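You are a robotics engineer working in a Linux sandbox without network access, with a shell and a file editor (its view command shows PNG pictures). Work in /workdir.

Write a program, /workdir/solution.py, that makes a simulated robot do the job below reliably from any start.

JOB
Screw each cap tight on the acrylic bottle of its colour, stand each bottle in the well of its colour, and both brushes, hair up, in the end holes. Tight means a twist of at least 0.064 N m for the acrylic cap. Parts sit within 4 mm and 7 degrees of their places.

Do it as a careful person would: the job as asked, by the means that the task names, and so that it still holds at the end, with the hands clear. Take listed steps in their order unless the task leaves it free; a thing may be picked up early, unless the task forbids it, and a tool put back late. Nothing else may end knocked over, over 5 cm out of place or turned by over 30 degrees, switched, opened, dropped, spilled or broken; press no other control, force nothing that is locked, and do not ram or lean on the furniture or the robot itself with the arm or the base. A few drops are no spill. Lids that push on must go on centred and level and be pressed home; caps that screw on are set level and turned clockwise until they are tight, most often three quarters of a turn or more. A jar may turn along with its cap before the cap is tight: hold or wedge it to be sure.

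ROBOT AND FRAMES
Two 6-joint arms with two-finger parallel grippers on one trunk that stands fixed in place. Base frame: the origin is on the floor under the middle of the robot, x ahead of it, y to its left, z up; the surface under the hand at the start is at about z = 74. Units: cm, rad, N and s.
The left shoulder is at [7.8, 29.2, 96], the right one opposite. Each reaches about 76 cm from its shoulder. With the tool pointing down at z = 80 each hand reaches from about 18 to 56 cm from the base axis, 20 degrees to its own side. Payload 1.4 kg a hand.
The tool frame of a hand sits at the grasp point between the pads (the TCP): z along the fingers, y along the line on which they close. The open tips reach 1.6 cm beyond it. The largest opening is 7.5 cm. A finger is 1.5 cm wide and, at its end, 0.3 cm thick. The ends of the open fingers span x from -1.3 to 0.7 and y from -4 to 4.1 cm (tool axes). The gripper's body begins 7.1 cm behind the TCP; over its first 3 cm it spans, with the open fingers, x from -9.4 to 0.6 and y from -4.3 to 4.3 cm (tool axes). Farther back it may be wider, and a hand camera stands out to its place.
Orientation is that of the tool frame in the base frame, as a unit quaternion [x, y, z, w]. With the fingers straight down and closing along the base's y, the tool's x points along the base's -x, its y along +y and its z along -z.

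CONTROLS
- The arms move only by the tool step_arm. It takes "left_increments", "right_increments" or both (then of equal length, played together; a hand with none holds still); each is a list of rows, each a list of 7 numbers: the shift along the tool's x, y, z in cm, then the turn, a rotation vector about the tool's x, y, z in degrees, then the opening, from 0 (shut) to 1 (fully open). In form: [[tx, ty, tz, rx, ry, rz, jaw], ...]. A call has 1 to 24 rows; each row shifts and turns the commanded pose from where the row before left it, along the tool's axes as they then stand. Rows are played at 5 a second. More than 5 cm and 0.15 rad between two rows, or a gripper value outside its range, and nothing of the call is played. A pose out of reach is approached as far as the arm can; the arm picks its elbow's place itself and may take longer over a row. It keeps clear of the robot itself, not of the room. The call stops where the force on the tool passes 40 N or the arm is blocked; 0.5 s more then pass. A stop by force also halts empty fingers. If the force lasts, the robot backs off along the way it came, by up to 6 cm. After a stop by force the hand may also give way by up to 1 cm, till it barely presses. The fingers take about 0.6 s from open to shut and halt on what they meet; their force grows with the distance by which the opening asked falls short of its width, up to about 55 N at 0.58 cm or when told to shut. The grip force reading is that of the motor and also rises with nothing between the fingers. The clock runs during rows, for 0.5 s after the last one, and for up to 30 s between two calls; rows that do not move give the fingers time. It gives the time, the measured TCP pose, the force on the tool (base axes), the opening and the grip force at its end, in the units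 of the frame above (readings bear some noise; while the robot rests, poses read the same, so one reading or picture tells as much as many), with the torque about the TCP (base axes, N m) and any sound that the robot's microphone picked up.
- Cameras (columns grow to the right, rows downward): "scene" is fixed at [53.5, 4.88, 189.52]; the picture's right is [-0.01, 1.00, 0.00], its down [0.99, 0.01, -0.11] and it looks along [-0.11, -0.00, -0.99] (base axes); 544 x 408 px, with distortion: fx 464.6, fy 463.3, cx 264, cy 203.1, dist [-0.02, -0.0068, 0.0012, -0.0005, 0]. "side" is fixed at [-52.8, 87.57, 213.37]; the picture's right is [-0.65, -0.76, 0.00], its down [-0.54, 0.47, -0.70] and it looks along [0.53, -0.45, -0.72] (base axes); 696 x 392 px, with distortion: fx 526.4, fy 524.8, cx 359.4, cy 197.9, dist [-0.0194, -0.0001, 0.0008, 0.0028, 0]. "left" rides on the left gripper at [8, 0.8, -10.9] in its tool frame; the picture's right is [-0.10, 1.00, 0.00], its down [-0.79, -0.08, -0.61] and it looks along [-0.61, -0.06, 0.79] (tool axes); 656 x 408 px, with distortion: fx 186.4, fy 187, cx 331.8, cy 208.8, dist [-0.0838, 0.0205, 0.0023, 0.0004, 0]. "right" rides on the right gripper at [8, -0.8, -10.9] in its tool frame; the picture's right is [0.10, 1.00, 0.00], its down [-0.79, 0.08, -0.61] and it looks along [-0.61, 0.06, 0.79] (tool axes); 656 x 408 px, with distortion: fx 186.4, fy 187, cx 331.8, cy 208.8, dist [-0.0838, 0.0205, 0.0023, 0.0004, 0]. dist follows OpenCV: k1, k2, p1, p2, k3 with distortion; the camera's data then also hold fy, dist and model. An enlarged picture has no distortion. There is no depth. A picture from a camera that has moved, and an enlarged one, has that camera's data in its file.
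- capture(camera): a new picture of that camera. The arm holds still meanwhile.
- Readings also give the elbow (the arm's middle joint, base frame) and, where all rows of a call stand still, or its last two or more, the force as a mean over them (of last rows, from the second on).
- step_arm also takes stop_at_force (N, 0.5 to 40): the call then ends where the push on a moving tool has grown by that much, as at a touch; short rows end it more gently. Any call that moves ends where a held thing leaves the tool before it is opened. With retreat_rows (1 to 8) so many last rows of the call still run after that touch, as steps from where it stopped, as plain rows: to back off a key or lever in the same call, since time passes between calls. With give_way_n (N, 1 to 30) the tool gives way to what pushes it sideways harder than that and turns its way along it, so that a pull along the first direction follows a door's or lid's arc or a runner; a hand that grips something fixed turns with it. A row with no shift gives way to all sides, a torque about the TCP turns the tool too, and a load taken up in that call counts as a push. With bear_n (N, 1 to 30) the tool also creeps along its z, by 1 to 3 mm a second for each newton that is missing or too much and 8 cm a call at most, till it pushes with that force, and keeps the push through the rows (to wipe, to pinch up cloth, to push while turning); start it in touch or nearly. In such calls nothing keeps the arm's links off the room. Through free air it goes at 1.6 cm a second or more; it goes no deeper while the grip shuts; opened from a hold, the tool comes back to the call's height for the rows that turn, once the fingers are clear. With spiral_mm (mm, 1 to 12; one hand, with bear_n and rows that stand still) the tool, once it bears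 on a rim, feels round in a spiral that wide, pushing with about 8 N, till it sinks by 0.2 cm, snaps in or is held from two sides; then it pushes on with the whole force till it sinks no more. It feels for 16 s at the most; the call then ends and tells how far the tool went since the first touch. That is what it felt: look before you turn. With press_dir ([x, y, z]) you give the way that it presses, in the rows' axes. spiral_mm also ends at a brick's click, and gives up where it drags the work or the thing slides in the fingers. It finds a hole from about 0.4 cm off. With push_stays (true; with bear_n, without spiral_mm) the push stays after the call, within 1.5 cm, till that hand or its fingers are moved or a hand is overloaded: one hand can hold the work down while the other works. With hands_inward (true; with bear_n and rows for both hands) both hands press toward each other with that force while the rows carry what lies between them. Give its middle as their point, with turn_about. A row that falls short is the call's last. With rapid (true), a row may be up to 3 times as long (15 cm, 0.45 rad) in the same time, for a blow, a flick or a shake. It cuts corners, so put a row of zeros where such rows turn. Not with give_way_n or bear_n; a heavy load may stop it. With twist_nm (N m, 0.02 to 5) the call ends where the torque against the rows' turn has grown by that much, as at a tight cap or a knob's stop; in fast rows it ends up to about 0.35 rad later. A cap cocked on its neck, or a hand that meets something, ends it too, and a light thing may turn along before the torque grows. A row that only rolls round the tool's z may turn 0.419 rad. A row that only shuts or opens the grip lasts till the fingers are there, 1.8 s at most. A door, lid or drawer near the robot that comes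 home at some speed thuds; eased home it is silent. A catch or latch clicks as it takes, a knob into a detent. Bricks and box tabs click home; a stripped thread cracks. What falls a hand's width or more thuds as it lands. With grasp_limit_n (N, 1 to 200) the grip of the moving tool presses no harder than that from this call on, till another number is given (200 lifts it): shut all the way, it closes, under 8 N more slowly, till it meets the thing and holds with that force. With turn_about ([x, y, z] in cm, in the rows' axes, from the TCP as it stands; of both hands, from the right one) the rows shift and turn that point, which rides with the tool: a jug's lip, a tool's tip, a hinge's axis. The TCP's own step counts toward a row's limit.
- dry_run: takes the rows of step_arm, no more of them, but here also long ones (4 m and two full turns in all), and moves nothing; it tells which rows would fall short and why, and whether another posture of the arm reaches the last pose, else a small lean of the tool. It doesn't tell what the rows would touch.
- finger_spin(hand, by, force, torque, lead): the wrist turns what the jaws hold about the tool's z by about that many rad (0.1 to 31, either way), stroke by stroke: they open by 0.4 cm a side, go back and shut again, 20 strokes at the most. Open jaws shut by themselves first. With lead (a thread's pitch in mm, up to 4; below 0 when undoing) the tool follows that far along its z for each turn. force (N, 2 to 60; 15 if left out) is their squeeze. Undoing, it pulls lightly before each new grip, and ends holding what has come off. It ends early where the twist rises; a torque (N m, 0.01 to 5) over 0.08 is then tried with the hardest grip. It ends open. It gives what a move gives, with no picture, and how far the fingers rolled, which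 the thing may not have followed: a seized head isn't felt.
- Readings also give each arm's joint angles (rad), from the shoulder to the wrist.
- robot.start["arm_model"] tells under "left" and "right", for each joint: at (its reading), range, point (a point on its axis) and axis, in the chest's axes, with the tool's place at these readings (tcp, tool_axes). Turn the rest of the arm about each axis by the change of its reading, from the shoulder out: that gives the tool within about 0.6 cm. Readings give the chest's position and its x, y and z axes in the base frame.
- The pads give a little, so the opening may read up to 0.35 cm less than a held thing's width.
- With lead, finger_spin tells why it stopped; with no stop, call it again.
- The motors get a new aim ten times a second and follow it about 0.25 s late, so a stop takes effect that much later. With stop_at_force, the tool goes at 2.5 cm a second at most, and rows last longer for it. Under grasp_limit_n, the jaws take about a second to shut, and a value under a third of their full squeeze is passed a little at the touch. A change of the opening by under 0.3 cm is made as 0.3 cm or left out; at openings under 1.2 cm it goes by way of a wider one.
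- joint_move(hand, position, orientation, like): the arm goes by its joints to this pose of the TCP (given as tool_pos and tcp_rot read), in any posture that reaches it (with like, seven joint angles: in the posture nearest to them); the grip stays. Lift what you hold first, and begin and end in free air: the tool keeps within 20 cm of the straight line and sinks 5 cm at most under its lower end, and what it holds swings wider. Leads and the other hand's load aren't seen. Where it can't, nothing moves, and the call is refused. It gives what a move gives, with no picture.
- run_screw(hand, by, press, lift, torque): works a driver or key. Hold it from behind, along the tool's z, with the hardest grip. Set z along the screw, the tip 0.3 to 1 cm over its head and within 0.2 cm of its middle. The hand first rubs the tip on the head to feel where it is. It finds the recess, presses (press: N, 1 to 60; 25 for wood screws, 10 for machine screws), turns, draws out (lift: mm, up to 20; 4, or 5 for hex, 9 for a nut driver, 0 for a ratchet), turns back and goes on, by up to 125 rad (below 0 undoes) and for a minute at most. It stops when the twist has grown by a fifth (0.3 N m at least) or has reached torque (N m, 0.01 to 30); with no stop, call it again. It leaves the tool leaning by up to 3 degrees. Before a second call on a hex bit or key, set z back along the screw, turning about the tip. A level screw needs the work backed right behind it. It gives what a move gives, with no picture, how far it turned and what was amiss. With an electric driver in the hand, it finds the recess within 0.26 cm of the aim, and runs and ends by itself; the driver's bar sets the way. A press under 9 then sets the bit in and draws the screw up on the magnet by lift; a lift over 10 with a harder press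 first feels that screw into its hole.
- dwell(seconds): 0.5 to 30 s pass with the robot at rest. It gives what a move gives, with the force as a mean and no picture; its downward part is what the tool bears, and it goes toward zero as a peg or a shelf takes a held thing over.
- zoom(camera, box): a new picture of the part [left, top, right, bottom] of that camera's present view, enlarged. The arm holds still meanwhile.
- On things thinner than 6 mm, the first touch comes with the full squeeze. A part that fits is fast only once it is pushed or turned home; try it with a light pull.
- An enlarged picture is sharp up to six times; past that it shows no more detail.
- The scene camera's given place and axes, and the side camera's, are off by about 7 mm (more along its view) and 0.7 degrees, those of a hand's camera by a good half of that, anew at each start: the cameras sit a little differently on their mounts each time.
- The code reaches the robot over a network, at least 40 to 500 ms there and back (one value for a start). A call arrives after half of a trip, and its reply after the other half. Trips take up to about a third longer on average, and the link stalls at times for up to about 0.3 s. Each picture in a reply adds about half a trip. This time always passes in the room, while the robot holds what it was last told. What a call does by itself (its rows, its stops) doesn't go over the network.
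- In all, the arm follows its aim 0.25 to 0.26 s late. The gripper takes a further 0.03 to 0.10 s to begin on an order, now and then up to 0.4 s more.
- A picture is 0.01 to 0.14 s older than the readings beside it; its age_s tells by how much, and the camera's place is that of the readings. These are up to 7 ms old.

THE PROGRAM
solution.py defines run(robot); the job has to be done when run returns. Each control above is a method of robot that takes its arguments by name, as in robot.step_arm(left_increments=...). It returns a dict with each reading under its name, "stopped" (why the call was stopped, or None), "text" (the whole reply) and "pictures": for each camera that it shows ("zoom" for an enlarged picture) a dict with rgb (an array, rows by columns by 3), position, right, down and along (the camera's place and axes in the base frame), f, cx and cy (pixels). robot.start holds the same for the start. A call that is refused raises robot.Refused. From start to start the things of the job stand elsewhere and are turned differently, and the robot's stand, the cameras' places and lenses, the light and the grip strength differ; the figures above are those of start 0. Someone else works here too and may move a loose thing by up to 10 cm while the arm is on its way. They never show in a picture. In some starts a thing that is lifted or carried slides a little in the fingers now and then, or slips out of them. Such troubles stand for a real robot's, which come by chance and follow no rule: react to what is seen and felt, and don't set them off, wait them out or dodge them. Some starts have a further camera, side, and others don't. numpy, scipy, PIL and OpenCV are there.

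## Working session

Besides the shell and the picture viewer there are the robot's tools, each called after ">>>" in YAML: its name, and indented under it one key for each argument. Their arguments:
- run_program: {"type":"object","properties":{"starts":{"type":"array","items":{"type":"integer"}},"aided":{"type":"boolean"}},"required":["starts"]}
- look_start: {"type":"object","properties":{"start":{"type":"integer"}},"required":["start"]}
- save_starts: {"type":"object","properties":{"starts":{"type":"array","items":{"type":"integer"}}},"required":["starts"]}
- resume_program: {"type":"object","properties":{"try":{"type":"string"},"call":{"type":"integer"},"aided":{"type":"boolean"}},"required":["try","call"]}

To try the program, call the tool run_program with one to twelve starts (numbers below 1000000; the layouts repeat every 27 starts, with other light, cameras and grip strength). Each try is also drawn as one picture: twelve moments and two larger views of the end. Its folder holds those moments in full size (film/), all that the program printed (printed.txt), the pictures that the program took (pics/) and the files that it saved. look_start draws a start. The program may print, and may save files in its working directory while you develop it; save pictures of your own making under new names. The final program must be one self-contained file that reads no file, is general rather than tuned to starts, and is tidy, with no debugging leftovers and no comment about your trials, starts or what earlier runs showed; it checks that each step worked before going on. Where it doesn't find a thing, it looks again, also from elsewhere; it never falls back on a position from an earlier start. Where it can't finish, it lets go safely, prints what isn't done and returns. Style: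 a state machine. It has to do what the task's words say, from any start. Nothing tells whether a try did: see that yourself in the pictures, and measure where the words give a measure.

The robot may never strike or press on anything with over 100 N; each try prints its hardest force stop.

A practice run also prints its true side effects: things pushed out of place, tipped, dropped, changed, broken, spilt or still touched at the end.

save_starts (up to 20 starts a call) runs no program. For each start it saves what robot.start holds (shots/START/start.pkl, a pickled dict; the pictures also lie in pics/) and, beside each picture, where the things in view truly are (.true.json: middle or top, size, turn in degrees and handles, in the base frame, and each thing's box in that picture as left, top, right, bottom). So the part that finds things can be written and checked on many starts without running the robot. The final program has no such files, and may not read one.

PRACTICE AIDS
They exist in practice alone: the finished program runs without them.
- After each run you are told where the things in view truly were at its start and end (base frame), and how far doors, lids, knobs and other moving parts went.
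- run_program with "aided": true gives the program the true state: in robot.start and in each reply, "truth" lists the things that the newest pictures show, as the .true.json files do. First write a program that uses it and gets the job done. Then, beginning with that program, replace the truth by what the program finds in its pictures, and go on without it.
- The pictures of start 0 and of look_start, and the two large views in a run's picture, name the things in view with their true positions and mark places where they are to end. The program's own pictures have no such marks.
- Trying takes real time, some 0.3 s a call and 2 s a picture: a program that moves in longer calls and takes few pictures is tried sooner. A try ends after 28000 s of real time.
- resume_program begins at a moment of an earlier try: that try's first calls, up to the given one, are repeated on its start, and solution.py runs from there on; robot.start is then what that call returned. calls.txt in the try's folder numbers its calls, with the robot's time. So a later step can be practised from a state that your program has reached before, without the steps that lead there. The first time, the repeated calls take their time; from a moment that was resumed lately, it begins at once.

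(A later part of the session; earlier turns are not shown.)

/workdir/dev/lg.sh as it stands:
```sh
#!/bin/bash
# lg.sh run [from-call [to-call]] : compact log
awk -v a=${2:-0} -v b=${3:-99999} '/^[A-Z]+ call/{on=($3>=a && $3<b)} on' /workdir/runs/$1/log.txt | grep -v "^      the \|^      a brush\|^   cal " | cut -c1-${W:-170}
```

>>> run_program:
  starts: [2,1,5,26,13,21]
  aided: true

```text
start 2: the program ran to its end; ended at 740 s after 410 calls; force stops 0; side effects: none; picture: runs/021_start2/film.png
truly, at the start (base frame, cm): acrylic bottle middle [57.5, -4.3, 79.0], turned 109.0 degrees; acrylic bottle middle [40.7, 41.3, 79.0], turned -31.0 degrees; acrylic bottle middle [30.7, -35.0, 79.0], turned -47.0 degrees; acrylic bottle middle [33.7, 27.5, 79.0], turned 140.0 degrees; acrylic bottle middle [50.5, 33.1, 79.0], turned 89.0 degrees; shader brush middle [31.0, 3.3, 76.3], turned -1.0 degrees; shader brush middle [35.8, 3.3, 76.3], turned -1.0 degrees; acrylic cap middle [32.1, -11.0, 75.6], turned -27.0 degrees; acrylic cap middle [39.5, -31.0, 75.6], turned 132.0 degrees; acrylic cap middle [56.4, 19.0, 75.6], turned -172.0 degrees; acrylic cap middle [32.8, -17.4, 75.6], turned 142.0 degrees; acrylic cap middle [41.4, -19.4, 75.6], turned 103.0 degrees; paint stand middle [47.6, 3.0, 77.9], turned -90.0 degrees; painting board middle [43.0, 3.0, 75.1], turned -90.0 degrees
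truly, at the end (base frame, cm): acrylic bottle middle [57.5, -4.3, 79.0], turned 109.0 degrees; acrylic bottle middle [40.6, 41.3, 79.0], turned -31.0 degrees; acrylic bottle middle [30.7, -35.0, 79.0], turned -47.0 degrees; acrylic bottle middle [47.9, -2.3, 79.6], turned 93.0 degrees; acrylic bottle middle [50.5, 33.1, 79.0], turned 89.0 degrees; shader brush middle [48.1, -12.4, 84.9], turned -15.0 degrees; shader brush middle [48.0, 18.3, 84.9], turned -31.0 degrees; acrylic cap middle [32.1, -11.0, 75.6], turned -27.0 degrees; acrylic cap middle [39.5, -31.0, 75.6], turned 132.0 degrees; acrylic cap middle [56.4, 19.0, 75.6], turned -172.0 degrees; acrylic cap middle [47.9, -2.3, 84.0], turned 35.0 degrees; acrylic cap middle [41.4, -19.4, 75.6], turned 103.0 degrees
PLACE: row 1 steps farther than a row can; nothing moved
PLACE: row 1 steps farther than a row can; nothing moved
Not done: the cap on the bottle of well 1 is not tight.
Not done: the cap on the bottle of well 3 is not tight.
Not done: the cap on the bottle of well 4 is not tight.
Not done: the cap on the bottle of well 5 is not tight.
Not done: the bottle of well 1 is not in its place.
Not done: the bottle of well 3 is not in its place.
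Not done: the bottle of well 4 is not in its place.
Not done: the bottle of well 5 is not in its place.
calls 408 t 739.5 cpu 43

start 1: the program ran to its end; ended at 926 s after 478 calls; force stops 0; side effects: acrylic yellow cap on the floor; picture: runs/021_start1/film.png
truly, at the start (base frame, cm): acrylic bottle middle [28.8, -26.7, 79.0], turned 78.0 degrees; acrylic bottle middle [40.6, 17.3, 79.0], turned -66.0 degrees; acrylic bottle middle [54.8, -22.6, 79.0], turned -35.0 degrees; acrylic bottle middle [35.3, 37.7, 79.0], turned 142.0 degrees; acrylic bottle middle [30.9, 28.3, 79.0], turned 83.0 degrees; shader brush middle [31.0, 3.3, 76.3], turned -1.0 degrees; shader brush middle [35.8, 3.3, 76.3], turned -1.0 degrees; acrylic cap middle [45.7, 22.7, 75.6], turned 104.0 degrees; acrylic cap middle [60.0, 1.3, 75.5], turned -79.0 degrees; acrylic cap middle [45.2, 29.4, 75.6], turned 102.0 degrees; acrylic cap middle [26.0, -0.1, 75.5], turned 169.0 degrees; acrylic cap middle [48.7, -27.1, 75.6], turned 96.0 degrees; painting board middle [43.0, 3.0, 75.1], turned -90.0 degrees; paint stand middle [47.6, 3.0, 77.9], turned -90.0 degrees
truly, at the end (base frame, cm): acrylic bottle middle [28.8, -26.7, 79.0], turned 78.0 degrees; acrylic bottle middle [40.6, 17.3, 79.0], turned -66.0 degrees; acrylic bottle middle [54.8, -22.6, 79.0], turned -35.0 degrees; acrylic bottle middle [35.3, 37.7, 79.0], turned 142.0 degrees; acrylic bottle middle [30.9, 28.3, 79.0], turned 83.0 degrees; shader brush middle [56.4, -4.8, 76.2], turned 137.0 degrees; shader brush middle [48.2, 18.2, 84.9], turned 5.0 degrees; acrylic cap middle [45.7, 22.7, 75.6], turned 104.0 degrees; acrylic cap middle [60.0, 1.3, 75.5], turned -79.0 degrees; acrylic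 cap middle [45.2, 29.4, 75.6], turned 102.0 degrees; acrylic cap middle [75.2, 25.7, 1.4], turned -65.0 degrees; acrylic cap middle [48.7, -27.1, 75.6], turned 96.0 degrees
PLACE: the bottle of well 2 is not to be seen where it should be
PLACE: a brush is not to be seen where it should be
Not done: the cap on the bottle of well 1 is not tight.
Not done: the cap on the bottle of well 2 is not tight.
Not done: the cap on the bottle of well 3 is not tight.
Not done: the cap on the bottle of well 4 is not tight.
Not done: the cap on the bottle of well 5 is not tight.
Not done: the bottle of well 1 is not in its place.
Not done: the bottle of well 2 is not in its place.
Not done: the bottle of well 3 is not in its place.
Not done: the bottle of well 4 is not in its place.
Not done: the bottle of well 5 is not in its place.
Not done: a brush is not in its place.
calls 478 t 925.8 cpu 76

start 5: the program ran to its end; ended at 866 s after 496 calls; force stops 0; side effects: none; picture: runs/021_start5/film.png
truly, at the start (base frame, cm): acrylic bottle middle [54.4, -15.8, 79.0], turned -151.0 degrees; acrylic bottle middle [29.6, 10.1, 79.0], turned -1.0 degrees; acrylic bottle middle [47.2, -30.7, 79.0], turned -180.0 degrees; acrylic bottle middle [49.6, 31.7, 79.0], turned 144.0 degrees; acrylic bottle middle [56.1, 17.7, 79.0], turned 4.0 degrees; shader brush middle [31.0, -6.7, 76.3], turned -1.0 degrees; shader brush middle [35.8, -6.7, 76.3], turned -1.0 degrees; acrylic cap middle [55.5, 1.8, 75.6], turned 170.0 degrees; acrylic cap middle [49.7, -41.6, 75.6], turned 175.0 degrees; acrylic cap middle [47.5, 15.8, 75.6], turned 122.0 degrees; acrylic cap middle [48.4, -35.5, 75.6], turned -106.0 degrees; acrylic cap middle [39.8, -47.7, 75.5],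 turned 85.0 degrees; painting board middle [43.0, -7.0, 75.1], turned -90.0 degrees; paint stand middle [47.6, -7.0, 77.9], turned -90.0 degrees
truly, at the end (base frame, cm): acrylic bottle middle [54.4, -15.8, 79.0], turned -151.0 degrees; acrylic bottle middle [29.6, 10.1, 79.0], turned -1.0 degrees; acrylic bottle middle [47.2, -30.7, 79.0], turned -180.0 degrees; acrylic bottle middle [47.9, -12.3, 79.6], turned 90.0 degrees; acrylic bottle middle [56.1, 17.7, 79.0], turned 4.0 degrees; shader brush middle [47.9, -22.2, 84.9], turned -15.0 degrees; shader brush middle [47.8, 8.6, 84.9], turned -48.0 degrees; acrylic cap middle [55.5, 1.8, 75.6], turned 170.0 degrees; acrylic cap middle [49.7, -41.6, 75.6], turned 175.0 degrees; acrylic cap middle [47.5, 15.8, 75.6], turned 122.0 degrees; acrylic cap middle [47.9, -12.3, 84.0], turned -68.0 degrees; acrylic cap middle [39.8, -47.7, 75.5], turned 85.0 degrees
PLACE: the bottle of well 2 doesn't go into its place
PLACE: the stand is not to be seen where it should be
Not done: the cap on the bottle of well 1 is not tight.
Not done: the cap on the bottle of well 3 is not tight.
Not done: the cap on the bottle of well 4 is not tight.
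Not done: the cap on the bottle of well 5 is not tight.
Not done: the bottle of well 1 is not in its place.
Not done: the bottle of well 3 is not in its place.
Not done: the bottle of well 4 is not in its place.
Not done: the bottle of well 5 is not in its place.
calls 496 t 865.6 cpu 53

start 26: the program ran to its end; ended at 553 s after 282 calls; force stops 0; side effects: none; picture: runs/021_start26/film.png
truly, at the start (base frame, cm): acrylic bottle middle [43.6, -27.5, 79.0], turned -93.0 degrees; acrylic bottle middle [50.3, 5.3, 79.0], turned 89.0 degrees; acrylic bottle middle [21.8, -33.0, 79.0], turned -98.0 degrees; acrylic bottle middle [52.2, 21.5, 79.0], turned 31.0 degrees; acrylic bottle middle [60.7, -11.0, 79.0], turned -40.0 degrees; shader brush middle [34.8, -1.9, 76.3], turned -46.0 degrees; shader brush middle [38.2, -5.3, 76.3], turned -46.0 degrees; acrylic cap middle [36.8, 6.1, 75.6], turned -114.0 degrees; acrylic cap middle [19.2, -15.3, 75.6], turned 154.0 degrees; acrylic cap middle [63.9, 9.6, 75.6], turned 166.0 degrees; acrylic cap middle [25.2, -24.6, 75.6], turned 113.0 degrees; acrylic cap middle [41.4, -34.1, 75.6], turned 92.0 degrees; paint stand middle [46.4, -13.9, 77.9], turned -135.0 degrees; painting board middle [43.1, -10.6, 75.1], turned -135.0 degrees; paint stand leaflet middle [67.1, -28.5, 87.3], turned -136.0 degrees
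truly, at the end (base frame, cm): acrylic bottle middle [43.6, -27.5, 79.0], turned -93.0 degrees; acrylic bottle middle [50.3, 5.3, 79.0], turned 89.0 degrees; acrylic bottle middle [21.8, -33.0, 79.0], turned -98.0 degrees; acrylic bottle middle [42.8, -17.9, 79.6], turned 33.0 degrees; acrylic bottle middle [60.7, -11.1, 79.0], turned -40.0 degrees; shader brush middle [57.3, -3.3, 85.0], turned -16.0 degrees; shader brush middle [35.8, -25.0, 84.9], turned -44.0 degrees; acrylic cap middle [36.8, 6.1, 75.6], turned -114.0 degrees; acrylic cap middle [19.1, -15.4, 75.6], turned 154.0 degrees; acrylic cap middle [63.9, 9.6, 75.6], turned 166.0 degrees; acrylic cap middle [42.8, -17.9, 84.0], turned 144.0 degrees; acrylic cap middle [41.4, -34.1, 75.6], turned 92.0 degrees
Not done: the cap on the bottle of well 1 is not tight.
Not done: the cap on the bottle of well 3 is not tight.
Not done: the cap on the bottle of well 4 is not tight.
Not done: the cap on the bottle of well 5 is not tight.
Not done: the bottle of well 1 is not in its place.
Not done: the bottle of well 3 is not in its place.
Not done: the bottle of well 4 is not in its place.
Not done: the bottle of well 5 is not in its place.
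calls 282 t 552.9 cpu 30

start 13: the program ran to its end; ended at 986 s after 527 calls; force stops 10, the hardest at 52 N; side effects: paint board is still touched; acrylic yellow is still touched; picture: runs/021_start13/film.png
truly, at the start (base frame, cm): acrylic bottle middle [50.1, -35.7, 79.0], turned 160.0 degrees; acrylic bottle middle [32.6, 14.7, 79.0], turned 75.0 degrees; acrylic bottle middle [36.6, -28.4, 79.0], turned -54.0 degrees; acrylic bottle middle [43.8, 37.4, 79.0], turned -106.0 degrees; acrylic bottle middle [38.1, 23.2, 79.0], turned 17.0 degrees; shader brush middle [36.0, -1.7, 76.3], turned -1.0 degrees; shader brush middle [40.8, -1.7, 76.3], turned -1.0 degrees; acrylic cap middle [37.0, 35.7, 75.6], turned 8.0 degrees; acrylic cap middle [63.2, -20.3, 75.6], turned 51.0 degrees; acrylic cap middle [38.5, 18.1, 75.6], turned -7.0 degrees; acrylic cap middle [39.6, -19.2, 75.6], turned 50.0 degrees; acrylic cap middle [31.0, -10.6, 75.5], turned -49.0 degrees; painting board middle [48.0, -2.0, 75.1], turned -90.0 degrees; paint stand middle [52.6, -2.0, 77.9], turned -90.0 degrees
truly, at the end (base frame, cm): acrylic bottle middle [50.2, -35.8, 79.0], turned 160.0 degrees; acrylic bottle middle [32.7, 14.6, 79.0], turned 75.0 degrees; acrylic bottle middle [36.7, -28.5, 79.0], turned -54.0 degrees; acrylic bottle middle [58.2, -11.8, 79.8], turned 150.0 degrees; acrylic bottle middle [38.2, 23.1, 79.0], turned 17.0 degrees; shader brush middle [36.1, -1.8, 76.3], turned -1.0 degrees; shader brush middle [40.9, -1.8, 76.3], turned -1.0 degrees; acrylic cap middle [37.1, 35.6, 75.6], turned 8.0 degrees; acrylic cap middle [63.3, -20.4, 75.6], turned 51.0 degrees; acrylic cap middle [38.6, 18.0, 75.6], turned -7.0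 degrees; acrylic cap middle [58.6, -12.2, 84.1], turned 82.0 degrees; acrylic cap middle [31.0, -10.6, 75.5], turned -49.0 degrees; paint stand middle [57.3, -6.2, 77.9], turned -88.0 degrees; painting board middle [48.1, -2.1, 75.1], turned -90.0 degrees; paint stand leaflet middle [82.6, 9.7, 87.3], turned -92.0 degrees
pped in row 16 (left hand): the force on the tool passed its limit at 50 N (the readings are from after the stop); the commanded pose is now the measured one
RECOVER: the left arm was stopped: stopped in row 13 (left hand): the force on the tool passed its limit at 42 N (the readings are from after the stop); the commanded pose is now the measured one
RECOVER: the left arm was stopped: stopped in row 5 (left hand): the force on the tool passed its limit at 47 N (the readings are from after the stop); the commanded pose is now the measured one
RECOVER: the left arm was stopped: stopped in row 4 (left hand): the force on the tool passed its limit at 46 N (the readings are from after the stop); the commanded pose is now the measured one
RECOVER: the left arm was stopped: stopped in row 4 (left hand): the force on the tool passed its limit at 47 N (the readings are from after the stop); the commanded pose is now the measured one
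RECOVER: the left arm was stopped: stopped in row 5 (left hand): the force on the tool passed its limit at 52 N (the readings are from after the stop); the commanded pose is now the measured one
RECOVER: the left arm was stopped: stopped in row 4 (left hand): the force on the tool passed its limit at 45 N (the readings are from after the stop); the commanded pose is now the measured one
RECOVER: the left arm was stopped: stopped in row 4 (left hand): the force on the tool passed its limit at 52 N (the readings are from after the stop); the commanded pose is now the measured one
RECOVER: the left arm was stopped: stopped in row 4 (left hand): the force on the tool passed its limit at 46 N (the readings are from after the stop); the commanded pose is now the measured one
FINISH: the left arm was stopped: stopped in row 5 (left hand): the force on the tool passed its limit at 51 N (the readings are from after the stop); the commanded pose is now the measured one
Not done: the cap on the bottle of well 1 is not tight.
Not done: the cap on the bottle of well 3 is not tight.
Not done: the cap on the bottle of well 4 is not tight.
Not done: the cap on the bottle of well 5 is not tight.
Not done: the bottle of well 1 is not in its place.
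Not done: the bottle of well 2 is not in its place.
Not done: the bottle of well 3 is not in its place.
Not done: the bottle of well 4 is not in its place.
Not done: the bottle of well 5 is not in its place.
Not done: a brush is not in its place.
Not done: a brush is not in its place.
calls 527 t 986.0 cpu 57

start 21: the program ran to its end; ended at 805 s after 419 calls; force stops 0; side effects: none; picture: runs/021_start21/film.png
truly, at the start (base frame, cm): acrylic bottle middle [26.1, -40.9, 79.0], turned -25.0 degrees; acrylic bottle middle [50.1, 0.2, 79.0], turned 5.0 degrees; acrylic bottle middle [35.4, -24.5, 79.0], turned -174.0 degrees; acrylic bottle middle [50.0, 30.0, 79.0], turned 16.0 degrees; acrylic bottle middle [32.5, 45.4, 75.8], turned 177.0 degrees; shader brush middle [26.0, -1.7, 76.3], turned -1.0 degrees; shader brush middle [30.8, -1.7, 76.3], turned -1.0 degrees; acrylic cap middle [53.2, 11.2, 75.6], turned -68.0 degrees; acrylic cap middle [34.9, -41.0, 75.6], turned -2.0 degrees; acrylic cap middle [51.1, 17.3, 75.6], turned 156.0 degrees; acrylic cap middle [21.8, -11.8, 75.6], turned 26.0 degrees; acrylic cap middle [20.2, -35.7, 75.3], turned -169.0 degrees; paint stand middle [42.6, -2.0, 77.9], turned -90.0 degrees; painting board middle [38.0, -2.0, 75.1], turned -90.0 degrees; paint stand leaflet middle [70.3, -12.1, 87.3], turned -78.0 degrees
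truly, at the end (base frame, cm): acrylic bottle middle [26.1, -40.9, 79.0], turned -25.0 degrees; acrylic bottle middle [50.1, 0.2, 79.0], turned 5.0 degrees; acrylic bottle middle [35.4, -24.5, 79.0], turned -174.0 degrees; acrylic bottle middle [50.0, 30.0, 79.0], turned 16.0 degrees; acrylic bottle middle [32.5, 45.4, 75.8], turned 177.0 degrees; shader brush middle [43.0, -17.2, 84.9], turned -15.0 degrees; shader brush middle [42.9, 13.2, 84.9], turned -45.0 degrees; acrylic cap middle [53.2, 11.2, 75.6], turned -68.0 degrees; acrylic cap middle [34.9, -41.0, 75.6], turned -2.0 degrees; acrylic cap middle [51.1, 17.3, 75.6], turned 156.0 degrees; acrylic cap middle [47.5, 25.2, 76.0], turned 151.0 degrees; acrylic cap middle [20.2, -35.7, 75.3], turned -169.0 degrees
PLACE: the bottle of well 2 is not to be seen where it should be
PICK: there is no room for the fingers at the cap of well 2
Not done: the cap on the bottle of well 1 is not tight.
Not done: the cap on the bottle of well 2 is not tight.
Not done: the cap on the bottle of well 3 is not tight.
Not done: the cap on the bottle of well 4 is not tight.
Not done: the cap on the bottle of well 5 is not tight.
Not done: the bottle of well 1 is not in its place.
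Not done: the bottle of well 2 is not in its place.
Not done: the bottle of well 3 is not in its place.
Not done: the bottle of well 4 is not in its place.
Not done: the bottle of well 5 is not in its place.
calls 419 t 805.1 cpu 61
```

```bash
cd /workdir; W=150 dev/lg.sh 021_start1 60 | grep -v "settle\|L9.[0-9]* sp" | head -120
```

```text
CHOOSE call 84 t 174 cpu 15 
PICK call 84 t 174 cpu 17 the cap of well 2 right cost 1.99 lean 0 held 0 from [26.71  1.1  75.42] -> [ 34.51 -17.9   74.6 ] 
      fit #93 cap L2.12 sp 0.25 share 0.83 n 54 paint 0.86 d [-0.    0.18 -0.04] err [-0.02  0.18 -0.13] tilt 25.4/26
      closed gap 2.82 off [-0.19 -0.06 -0.06]
PLACE call 96 t 212 cpu 17 
      fit #98 cap L2.12 sp 0.10 share 0.86 n 37 paint 0.86 d [-0.16 -0.06  0.06] err [-0.08  0.02  0.07] tilt 0.6/3
      fit #98 cap L2.12 sp 0.50 share 0.95 n 35 paint 0.86 d [-0.27 -0.02  0.75] err [-0.19  0.06  0.76] tilt 2.6/3
    load [-0.05 -0.1   1.13] [ 0.38 -0.   -0.93] slid 0.19
      fit #100 cap L2.12 sp 0.10 share 0.76 n 34 paint 0.86 d [ 0.07  0.12 -0.03] err [-0.05  0.08 -0.03] tilt 1.7/3
      fit #100 cap L2.12 sp 0.50 share 0.91 n 42 paint 0.86 d [ 0.04  0.11 -0.  ] err [-0.07  0.06 -0.01] tilt 3.0/3
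    load [-0.06  0.01  1.12] [ 0.34  0.02 -0.94] slid 0.16
      down push 0: off [-0.03  0.01  0.1 ] F [-3.6 -2.9  5.7]
      fit #106 cap L2.12 sp 0.25 share 0.85 n 53 paint 0.86 d [ 0.1  -0.14  0.01] err [-0.   -0.04  0.07] tilt 0.2/0
    placed the cap of well 2 [ 34.61 -18.03  74.61]  ([34.1, -19.1, 75.6], 127.0, 0) None
CHOOSE call 106 t 227 cpu 17 
PICK call 106 t 227 cpu 19 the cap of well 2 right cost 3.62 lean 0 held 0 from [ 34.61 -18.04  75.67] -> [ 34.56 -13.9   74.6 ] 
      fit #111 cap L2.12 sp 0.25 share 0.84 n 56 paint 0.86 d [-0.04  0.21 -0.07] err [-0.04  0.17 -0.01] tilt 0.1/0
      closed gap 2.67 off [-0.04 -0.15 -0.15]
PLACE call 114 t 242 cpu 20 
      fit #116 cap L2.12 sp 0.10 share 0.95 n 39 paint 0.86 d [ 0.01 -0.03 -0.02] err [ 0.04  0.05 -0.1 ] tilt 0.2/0
      fit #116 cap L2.12 sp 0.50 share 0.92 n 36 paint 0.86 d [-0.1  -0.09  0.15] err [-0.06 -0.02  0.07] tilt 5.7/0
    load [-0.07 -0.02  1.06] [ 0.01 -0.   -1.  ] slid 0.03
      fit #118 cap L2.12 sp 0.10 share 0.86 n 38 paint 0.86 d [0.   0.06 0.02] err [ 0.08  0.09 -0.1 ] tilt 0.7/0
      fit #118 cap L2.12 sp 0.50 share 0.93 n 39 paint 0.86 d [-0.07  0.02  0.14] err [0.   0.04 0.02] tilt 4.0/0
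    load [-0.11  0.03  1.04] [ 0.01 -0.   -1.  ] slid 0.06
      down push 0: off [0.08 0.03 0.01] F [-0.8 -1.1  2.9]
      fit #123 cap L2.12 sp 0.25 share 0.91 n 61 paint 0.86 d [ 0.05  0.05 -0.08] err [ 0.05  0.05 -0.02] tilt 0.2/0
    placed the cap of well 2 [ 34.6  -13.85  74.52]  ([34.0, -15.0, 75.6], 142.0, 0) None
CHOOSE call 123 t 255 cpu 20 
PICK call 123 t 255 cpu 20 the cap of well 2 left cost 2.10 lean 5 held 5 from [ 34.61 -13.85  75.58] -> [36.38 38.8  82.95] ONTO
      fit #132 cap L2.12 sp 0.25 share 0.84 n 56 paint 0.86 d [-0.02 -0.14  0.04] err [ 0.03 -0.09  0.1 ] tilt 0.2/0
      closed gap 2.70 off [ 0.09  0.02 -0.19]
PLACE call 135 t 284 cpu 21 
      fit #138 cap L2.12 sp 0.10 share 0.88 n 38 paint 0.86 d [ 0.06  0.03 -0.01] err [ 0.01  0.09 -0.21] tilt 0.5/1
      fit #138 cap L2.12 sp 0.50 share 0.98 n 42 paint 0.86 d [ 0.03 -0.01  0.06] err [-0.02  0.05 -0.14] tilt 6.1/1
    load [-0.16  0.01  1.  ] [ 0.09  0.   -1.  ] slid 0.07
      fit #140 cap L2.12 sp 0.10 share 1.00 n 43 paint 0.86 d [ 0.01 -0.04  0.12] err [-0.03 -0.04 -0.1 ] tilt 0.3/0
      fit #140 cap L2.12 sp 0.50 share 0.90 n 37 paint 0.86 d [-0.17 -0.07  0.42] err [-0.21 -0.07  0.19] tilt 5.8/0
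    load [-0.15 -0.03  0.88] [ 0.08  0.   -1.  ] slid 0.13
      fit #140 bottle L8.82 sp 0.25 share 0.67 n 61 paint 0.86 d [-0.07  0.   -0.02] err [-0.15  0.04 -0.02] tilt 1.1/0
      down push 0: off [-0.07 -0.06  0.18] F [0.  0.4 7. ]
      down push 6: off [-0.09 -0.01  0.2 ] F [-4.  -0.9 12.2]
      fit #145 bottle L8.82 sp 0.10 share 0.79 n 31 paint 0.86 d [0.08 0.06 0.06] err [-0.07  0.1   0.04] tilt 1.6/0
      fit #145 bottle L8.82 sp 0.10 share 0.84 n 32 paint 0.86 d [ 0.2   0.11 -0.03] err [-0.17  0.07  1.17] tilt 0.7/0
    hangs True ([35.3, 37.7, 79.0], 142.0, 0)
      down push 0: off [-0.08 -0.06  0.27] F [ 4.3  0.9 10.6]
   [call 147 {'heard': 'thud'}]
   [call 148 {'heard': 'thud, thud, thud'}]
      fit #149 bottle L10.45 sp 0.25 share 0.30 n 29 paint 0.00 d [-0.93 -0.27 -0.11] err [-1.01 -0.18 -0.11] tilt 0.2/0
      fit #149 bottle L10.25 sp 0.25 share 0.46 n 46 paint 0.90 d [-0.11  0.   -0.06] err [-0.17  0.09 -0.06] tilt 1.7/0
      fit #149 bottle L10.05 sp 0.25 share 0.40 n 39 paint 0.00 d [-0.78 -0.27 -0.1 ] err [-0.86 -0.19 -0.1 ] tilt 0.6/0
      fit #149 bottle L10.45 sp 0.80 share 0.32 n 31 paint 0.00 d [-0.97 -0.22 -0.09] err [-1.04 -0.13 -0.09] tilt 0.6/0
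      fit #149 bottle L10.25 sp 0.80 share 0.38 n 38 paint 0.00 d [-0.78 -0.27 -0.07] err [-0.85 -0.19 -0.07] tilt 0.9/0
      fit #149 bottle L10.05 sp 0.80 share 0.42 n 42 paint 0.36 d [-0.74 -0.27 -0.11] err [-0.82 -0.19 -0.11] tilt 0.3/0
  !!! Trouble('the bottle of well 2 is not to be seen where it should be') 
RECOVER call 149 t 309 cpu 22 
SURVEY call 150 t 311 cpu 22 
      stand #152 (array([-0.  , -0.  , -0.03]), np.float64(0.0))
SURVEY call 184 t 362 cpu 28 
      stand #186 (array([-0.  , -0.  , -0.02]), np.float64(0.0))
SURVEY call 236 t 467 cpu 36 
      stand #239 (array([-0.  , -0.  , -0.03]), np.float64(0.01))
CHOOSE call 279 t 548 cpu 45 
PICK call 279 t 548 cpu 45 a brush left cost 5.86 lean 21 held -70 from [36.51  4.31 76.23] -> [48.93 19.24 75.2 ] 
      fit #288 brush L19.50 sp 0.15 share 0.98 n 49 paint 0.96 d [0.07 0.16 0.05] err [ 0.02  0.09 -0.02] tilt 91.2/90
      closed gap 0.96 off [ 0.1  -0.06 -0.1 ]
PLACE call 291 t 575 cpu 46 
      fit #294 brush L19.50 sp 0.10 share 1.00 n 22 paint 0.91 d [ 0.01 -0.01 -0.  ] err [0.17 0.07 0.01] tilt 0.5/1
      fit #294 brush L19.50 sp 0.50 share 0.93 n 27 paint 0.91 d [ 0.01 -0.   -0.18] err [ 0.17  0.08 -0.18] tilt 2.6/1
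    load [-1.39 -0.    0.21] [-0.92  0.01 -0.39] slid 0.58
      fit #296 brush L19.50 sp 0.10 share 1.00 n 23 paint 0.95 d [-0.02 -0.01 -0.07] err [ 0.12 -0.14 -0.12] tilt 0.1/2
      fit #296 brush L19.50 sp 0.50 share 1.00 n 24 paint 0.95 d [ 0.14 -0.08 -0.27] err [ 0.29 -0.21 -0.32] tilt 1.8/2
    load [-1.32 -0.02  0.22] [-0.92  0.01 -0.39] slid 0.1
      fit #298 brush L19.50 sp 0.10 share 1.00 n 22 paint 0.90 d [ 0.04 -0.    0.07] err [ 0.11 -0.1  -0.23] tilt 0.4/2
      fit #298 brush L19.50 sp 0.50 share 0.93 n 25 paint 0.90 d [ 0.24 -0.07 -0.16] err [ 0.3  -0.18 -0.45] tilt 1.7/2
    load [-1.4  -0.01  0.23] [-0.92  0.   -0.39] slid 0.14
      stand #298 (array([-0.08, -0.1 ,  0.01]), np.float64(-0.02))
      down push 0: off [ 0.19 -0.14  0.25] F [-0.4  0.   3.4]
      down push 0: off [0.15 0.03 0.14] F [ 0.3 -0.1  3.7]
      fit #308 brush L19.50 sp 0.25 share 1.00 n 30 paint 0.92 d [ 0.06 -0.19  0.01] err [-0.14 -0.09  0.06] tilt 0.3/3
    placed a brush [49.   19.11 75.22] home ([48.2, 18.2, 84.9], 5.0, 3) None
CHOOSE call 308 t 603 cpu 46 
PICK call 308 t 603 cpu 46 a brush left cost 5.70 lean 21 held -70 from [31.71  4.38 76.2 ] -> [ 48.59 -11.35  75.2 ] 
      fit #314 brush L19.50 sp 0.15 share 0.96 n 48 paint 0.96 d [-0.03  0.1   0.06] err [-0.09  0.04 -0.05] tilt 91.1/90
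      closed gap 0.96 off [ 0.01 -0.01 -0.06]
PLACE call 318 t 621 cpu 47 
      fit #321 brush L19.50 sp 0.10 share 1.00 n 23 paint 0.78 d [-0.01  0.01 -0.09] err [0.18 0.03 0.21] tilt 0.5/1
      fit #321 brush L19.50 sp 0.50 share 0.93 n 27 paint 0.79 d [ 0.22 -0.13 -0.36] err [ 0.41 -0.11 -0.06] tilt 2.4/1
    load [-1.36 -0.    0.51] [-0.92  0.   -0.38] slid 0.79
      fit #323 brush L19.50 sp 0.10 share 0.92 n 24 paint 0.79 d [-0.02  0.03  0.01] err [ 0.18 -0.21 -0.01] tilt 0.1/2
      fit #323 brush L19.50 sp 0.50 share 0.97 n 30 paint 0.68 d [ 0.57 -0.65 -1.8 ] err [ 0.77 -0.89 -1.82] tilt 16.3/2
    load [-0.03 -0.06  1.99] [-0.78  0.02 -0.63] slid 3.85
      fit #325 brush L19.50 sp 0.10 share 0.97 n 29 paint 0.96 d [-0.01  0.03 -0.01] err [ 0.27 -0.67 -2.18] tilt 0.1/18
      fit #325 brush L19.50 sp 0.50 share 0.97 n 29 paint 0.96 d [-0.03  0.06 -0.01] err [ 0.24 -0.64 -2.18] tilt 0.2/18
    load [-0.   -0.05  1.98] [-0.78  0.02 -0.62] slid 0.07
      fit #327 brush L19.50 sp 0.10 share 0.88 n 28 paint 0.96 d [ 0.02 -0.01  0.01] err [ 0.23 -0.54 -2.24] tilt 0.1/18
      fit #327 brush L19.50 sp 0.50 share 0.90 n 27 paint 0.96 d [-0.13  0.17 -0.17] err [ 0.07 -0.36 -2.42] tilt 2.7/18
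    load [-0.03 -0.04  1.99] [-0.78  0.02 -0.63] slid 0.1
      stand #327 (array([ 0.01, -0.19,  0.06]), np.float64(-0.22))
      down push 0: off [-0.06  0.11 -0.03] F [0.6 0.3 2.7]
      down push 0: off [-0.2   0.12  0.04] F [-1.5  1.9  4.4]
   [call 335 {'heard': 'thud'}]
      fit #337 brush L19.50 sp 0.25 share 0.30 n 9 paint 0.02 d [-0.13 -0.12  0.  ] err [-8.62 -7.53  8.75] tilt 0.1/103
      fit #337 brush L19.50 sp 0.80 share 0.22 n 4 paint 0.00 d [-1.05 -1.78  0.02] err [-9.54 -9.18  8.77] tilt 0.4/103
  !!! Trouble('a brush is not to be seen where it should be') 
RECOVER call 337 t 650 cpu 48 
SURVEY call 338 t 652 cpu 48 
      stand #341 (array([-0.01, -0.  , -0.02]), np.float64(0.04))
SURVEY call 382 t 732 cpu 57 
      stand #384 (array([-0.01, -0.  , -0.02]), np.float64(0.05))
SURVEY call 426 t 819 cpu 65 
      stand #429 (array([-0.01, -0.  , -0.02]), np.float64(0.04))
CHOOSE call 462 t 877 cpu 72 
VERIFY call 462 t 877 cpu 74 
FINISH call 475 t 916 cpu 76 
```

```bash
cd /workdir && W=150 dev/lg.sh 021_start21 60 | grep -v "settle\|L9.[0-9]* sp" | awk '/ONTO/{on=1} on' | head -70
```

```text
PICK call 84 t 166 cpu 15 the cap of well 2 left cost 1.84 lean 0 held 0 from [ 19.15 -14.68  75.68] -> [47.28 27.3  82.89] ONTO
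      fit #90 cap L2.12 sp 0.25 share 0.70 n 47 paint 0.86 d [-0.03 -0.11 -0.  ] err [-0.05 -0.13  0.06] tilt 0.4/0
      closed gap 2.67 off [ 0.1  -0.09 -0.05]
PLACE call 92 t 191 cpu 16 
      fit #95 cap L2.12 sp 0.10 share 0.88 n 38 paint 0.86 d [ 0.02  0.08 -0.06] err [ 0.16  0.03 -0.01] tilt 0.6/1
      fit #95 cap L2.12 sp 0.50 share 0.88 n 37 paint 0.86 d [ 0.06  0.17 -0.19] err [ 0.21  0.11 -0.13] tilt 8.9/1
    load [0.05 0.03 1.2 ] [-0.  0. -1.] slid 0.11
      fit #97 cap L2.12 sp 0.10 share 0.89 n 40 paint 0.86 d [-0.03 -0.01  0.05] err [ 0.12 -0.2  -0.02] tilt 1.5/1
      fit #97 cap L2.12 sp 0.50 share 0.98 n 44 paint 0.86 d [-0.04 -0.03  0.09] err [ 0.11 -0.22  0.02] tilt 1.8/1
    load [0.07 0.05 1.15] [ 0.02  0.   -1.  ] slid 0.07
      fit #97 bottle L8.82 sp 0.25 share 0.89 n 75 paint 0.86 d [ 0.15 -0.32  0.1 ] err [ 0.1  -0.24  0.1 ] tilt 0.4/0
      down push 0: off [0.   0.03 0.15] F [4.  0.3 6.4]
      down push 6: off [-0.07 -0.11  0.1 ] F [ 6.3  0.6 12. ]
      fit #107 bottle L8.82 sp 0.10 share 0.84 n 36 paint 0.86 d [-0.01  0.21  0.13] err [ 0.09 -0.03  0.22] tilt 1.1/0
      fit #107 bottle L8.82 sp 0.10 share 0.95 n 38 paint 0.86 d [ 0.05  0.12 -0.05] err [ 0.02 -0.11  1.12] tilt 0.7/0
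    hangs True ([50.0, 30.0, 79.0], 16.0, 0)
      down push 0: off [-0.09 -0.09  0.26] F [5.6 0.8 9.3]
      fit #111 bottle L10.45 sp 0.25 share 0.62 n 60 paint 0.82 d [-0.12 -0.07 -0.11] err [ 0.02 -0.28 -0.11] tilt 1.1/0
      fit #111 bottle L10.25 sp 0.25 share 0.47 n 46 paint 0.40 d [-0.38 -0.7  -0.04] err [-0.24 -0.92 -0.05] tilt 0.5/0
      fit #111 bottle L10.05 sp 0.25 share 0.53 n 52 paint 0.50 d [-0.33 -0.62 -0.13] err [-0.2  -0.84 -0.13] tilt 0.5/0
      fit #111 bottle L10.45 sp 0.80 share 0.53 n 50 paint 0.10 d [-0.43 -0.79 -0.01] err [-0.3  -1.02 -0.01] tilt 0.3/0
      fit #111 bottle L10.25 sp 0.80 share 0.55 n 53 paint 0.42 d [-0.36 -0.64 -0.07] err [-0.23 -0.86 -0.07] tilt 0.6/0
      fit #111 bottle L10.05 sp 0.80 share 0.56 n 55 paint 0.50 d [-0.33 -0.63 -0.11] err [-0.2  -0.85 -0.11] tilt 0.5/0
  !!! Trouble('the bottle of well 2 is not to be seen where it should be') 
RECOVER call 111 t 218 cpu 17 
SURVEY call 112 t 220 cpu 17 
      stand #114 (array([-0.01, -0.  , -0.03]), np.float64(-0.01))
CHOOSE call 162 t 303 cpu 23 
PICK call 162 t 303 cpu 29 the cap of well 2 left cost 10.35 lean 14 held 105 from [44.6  22.5  75.95] -> [33.01 28.43 76.01] LYING
      ABSENT #164 the bottle of well 2 share 0.45 n 44 paint 0.40
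      ABSENT #164 the bottle of well 2 share 0.46 n 45 paint 0.44
      fit #167 cap L2.12 sp 0.15 share 0.58 n 33 paint 0.86 d [-0.03 -0.31 -0.11] err [-0.21 -0.22 -0.17] tilt 86.8/90
      fit #167 cap L2.12 sp 0.15 share 0.73 n 37 paint 0.86 d [ 0.01 -0.13 -0.04] err [-0.16 -0.04 -0.1 ] tilt 90.3/90
  !!! Trouble('there is no room for the fingers at the cap of well 2') 
RECOVER call 167 t 315 cpu 29 
SURVEY call 168 t 316 cpu 29 
      stand #171 (array([-0.01, -0.  , -0.02]), np.float64(-0.01))
CHOOSE call 203 t 366 cpu 35 
PICK call 203 t 366 cpu 36 a brush left cost 6.16 lean 15 held -75 from [28.1  -4.59 76.27] -> [40.31 10.5  75.2 ] 
      fit #209 brush L19.50 sp 0.15 share 1.00 n 49 paint 0.96 d [0.01 0.06 0.07] err [-0.03 -0.    0.04] tilt 90.3/90
      closed gap 0.94 off [ 0.07  0.07 -0.1 ]
PLACE call 211 t 387 cpu 36 
      fit #214 brush L19.50 sp 0.10 share 1.00 n 25 paint 0.89 d [-0.03 -0.04 -0.1 ] err [ 0.03  0.18 -0.1 ] tilt 0.9/0
      fit #214 brush L19.50 sp 0.50 share 0.68 n 17 paint 0.70 d [ 0.39 -0.67 -0.66] err [ 0.44 -0.45 -0.65] tilt 14.5/0
    load [-1.63 -0.05  0.29] [-0.97  0.   -0.25] slid 0.14
      fit #216 brush L19.50 sp 0.10 share 1.00 n 24 paint 0.88 d [-0.05 -0.   -0.01] err [-0.07  0.08 -0.14] tilt 0.6/0
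      fit #216 brush L19.50 sp 0.50 share 1.00 n 26 paint 0.92 d [-0.08 -0.03 -0.19] err [-0.1   0.05 -0.33] tilt 3.6/0
    load [-1.62 -0.09  0.27] [-0.97  0.   -0.25] slid 0.06
      stand #216 (array([-0.08,  0.02, -0.18]), np.float64(-0.13))
      down push 0: off [-0.05 -0.03 -0.13] F [-1.  -0.2  5. ]
      down push 0: off [-0.08 -0.05  0.01] F [-4.   1.4  6.9]
      fit #224 brush L19.50 sp 0.25 share 0.94 n 29 paint 0.92 d [-0.08 -0.12  0.01] err [ 0.02 -0.02  0.06] tilt 0.2/0
    placed a brush [40.25 10.4  75.21] home ([42.9, 13.2, 84.9], -45.0, 0) None
CHOOSE call 224 t 410 cpu 37 
PICK call 224 t 410 cpu 37 a brush left cost 5.47 lean 19 held -70 from [23.34 -4.59 76.38] -> [ 40.37 -20.1   75.2 ] 
      fit #230 brush L19.50 sp 0.15 share 1.00 n 50 paint 0.96 d [-0.16  0.02  0.01] err [-0.15 -0.03  0.09] tilt 89.3/90
      closed gap 0.96 off [ 0.14 -0.09 -0.02]
PLACE call 233 t 429 cpu 37 
      fit #236 brush L19.50 sp 0.10 share 1.00 n 26 paint 0.94 d [-0.05 -0.06 -0.14] err [0.07 0.16 0.02] tilt 1.1/1
      fit #236 brush L19.50 sp 0.50 share 1.00 n 28 paint 0.94 d [-0.09 -0.08 -0.27] err [ 0.04  0.15 -0.1 ] tilt 1.2/1
    load [-1.42 -0.08  0.25] [-0.94  0.01 -0.33] slid 0.24
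      fit #238 brush L19.50 sp 0.10 share 1.00 n 28 paint 0.93 d [-0.   -0.   -0.13] err [-0.13 -0.04  0.09] tilt 1.0/1
      fit #238 brush L19.50 sp 0.50 share 1.00 n 28 paint 0.92 d [-0.06  0.01 -0.27] err [-0.19 -0.03 -0.06] tilt 1.8/1
    load [-1.3  -0.09  0.29] [-0.95  0.   -0.33] slid 0.15
      stand #238 (array([-0.04, -0.04,  0.09]), np.float64(-0.5))
      down push 0: off [ 0.08  0.15 -0.02] F [-0.7 -0.2  3.3]
      down push 0: off [-0.04  0.09  0.01] F [0.2 0.  3.9]
      fit #249 brush L19.50 sp 0.25 share 1.00 n 32 paint 0.92 d [-0.33 -0.02  0.1 ] err [-0.33 -0.12  0.15] tilt 0.1/0
    placed a brush [ 40.07 -20.11  75.3 ] home ([43.0, -17.2, 84.9], -15.0, 0) None
CHOOSE call 249 t 455 cpu 38 
```

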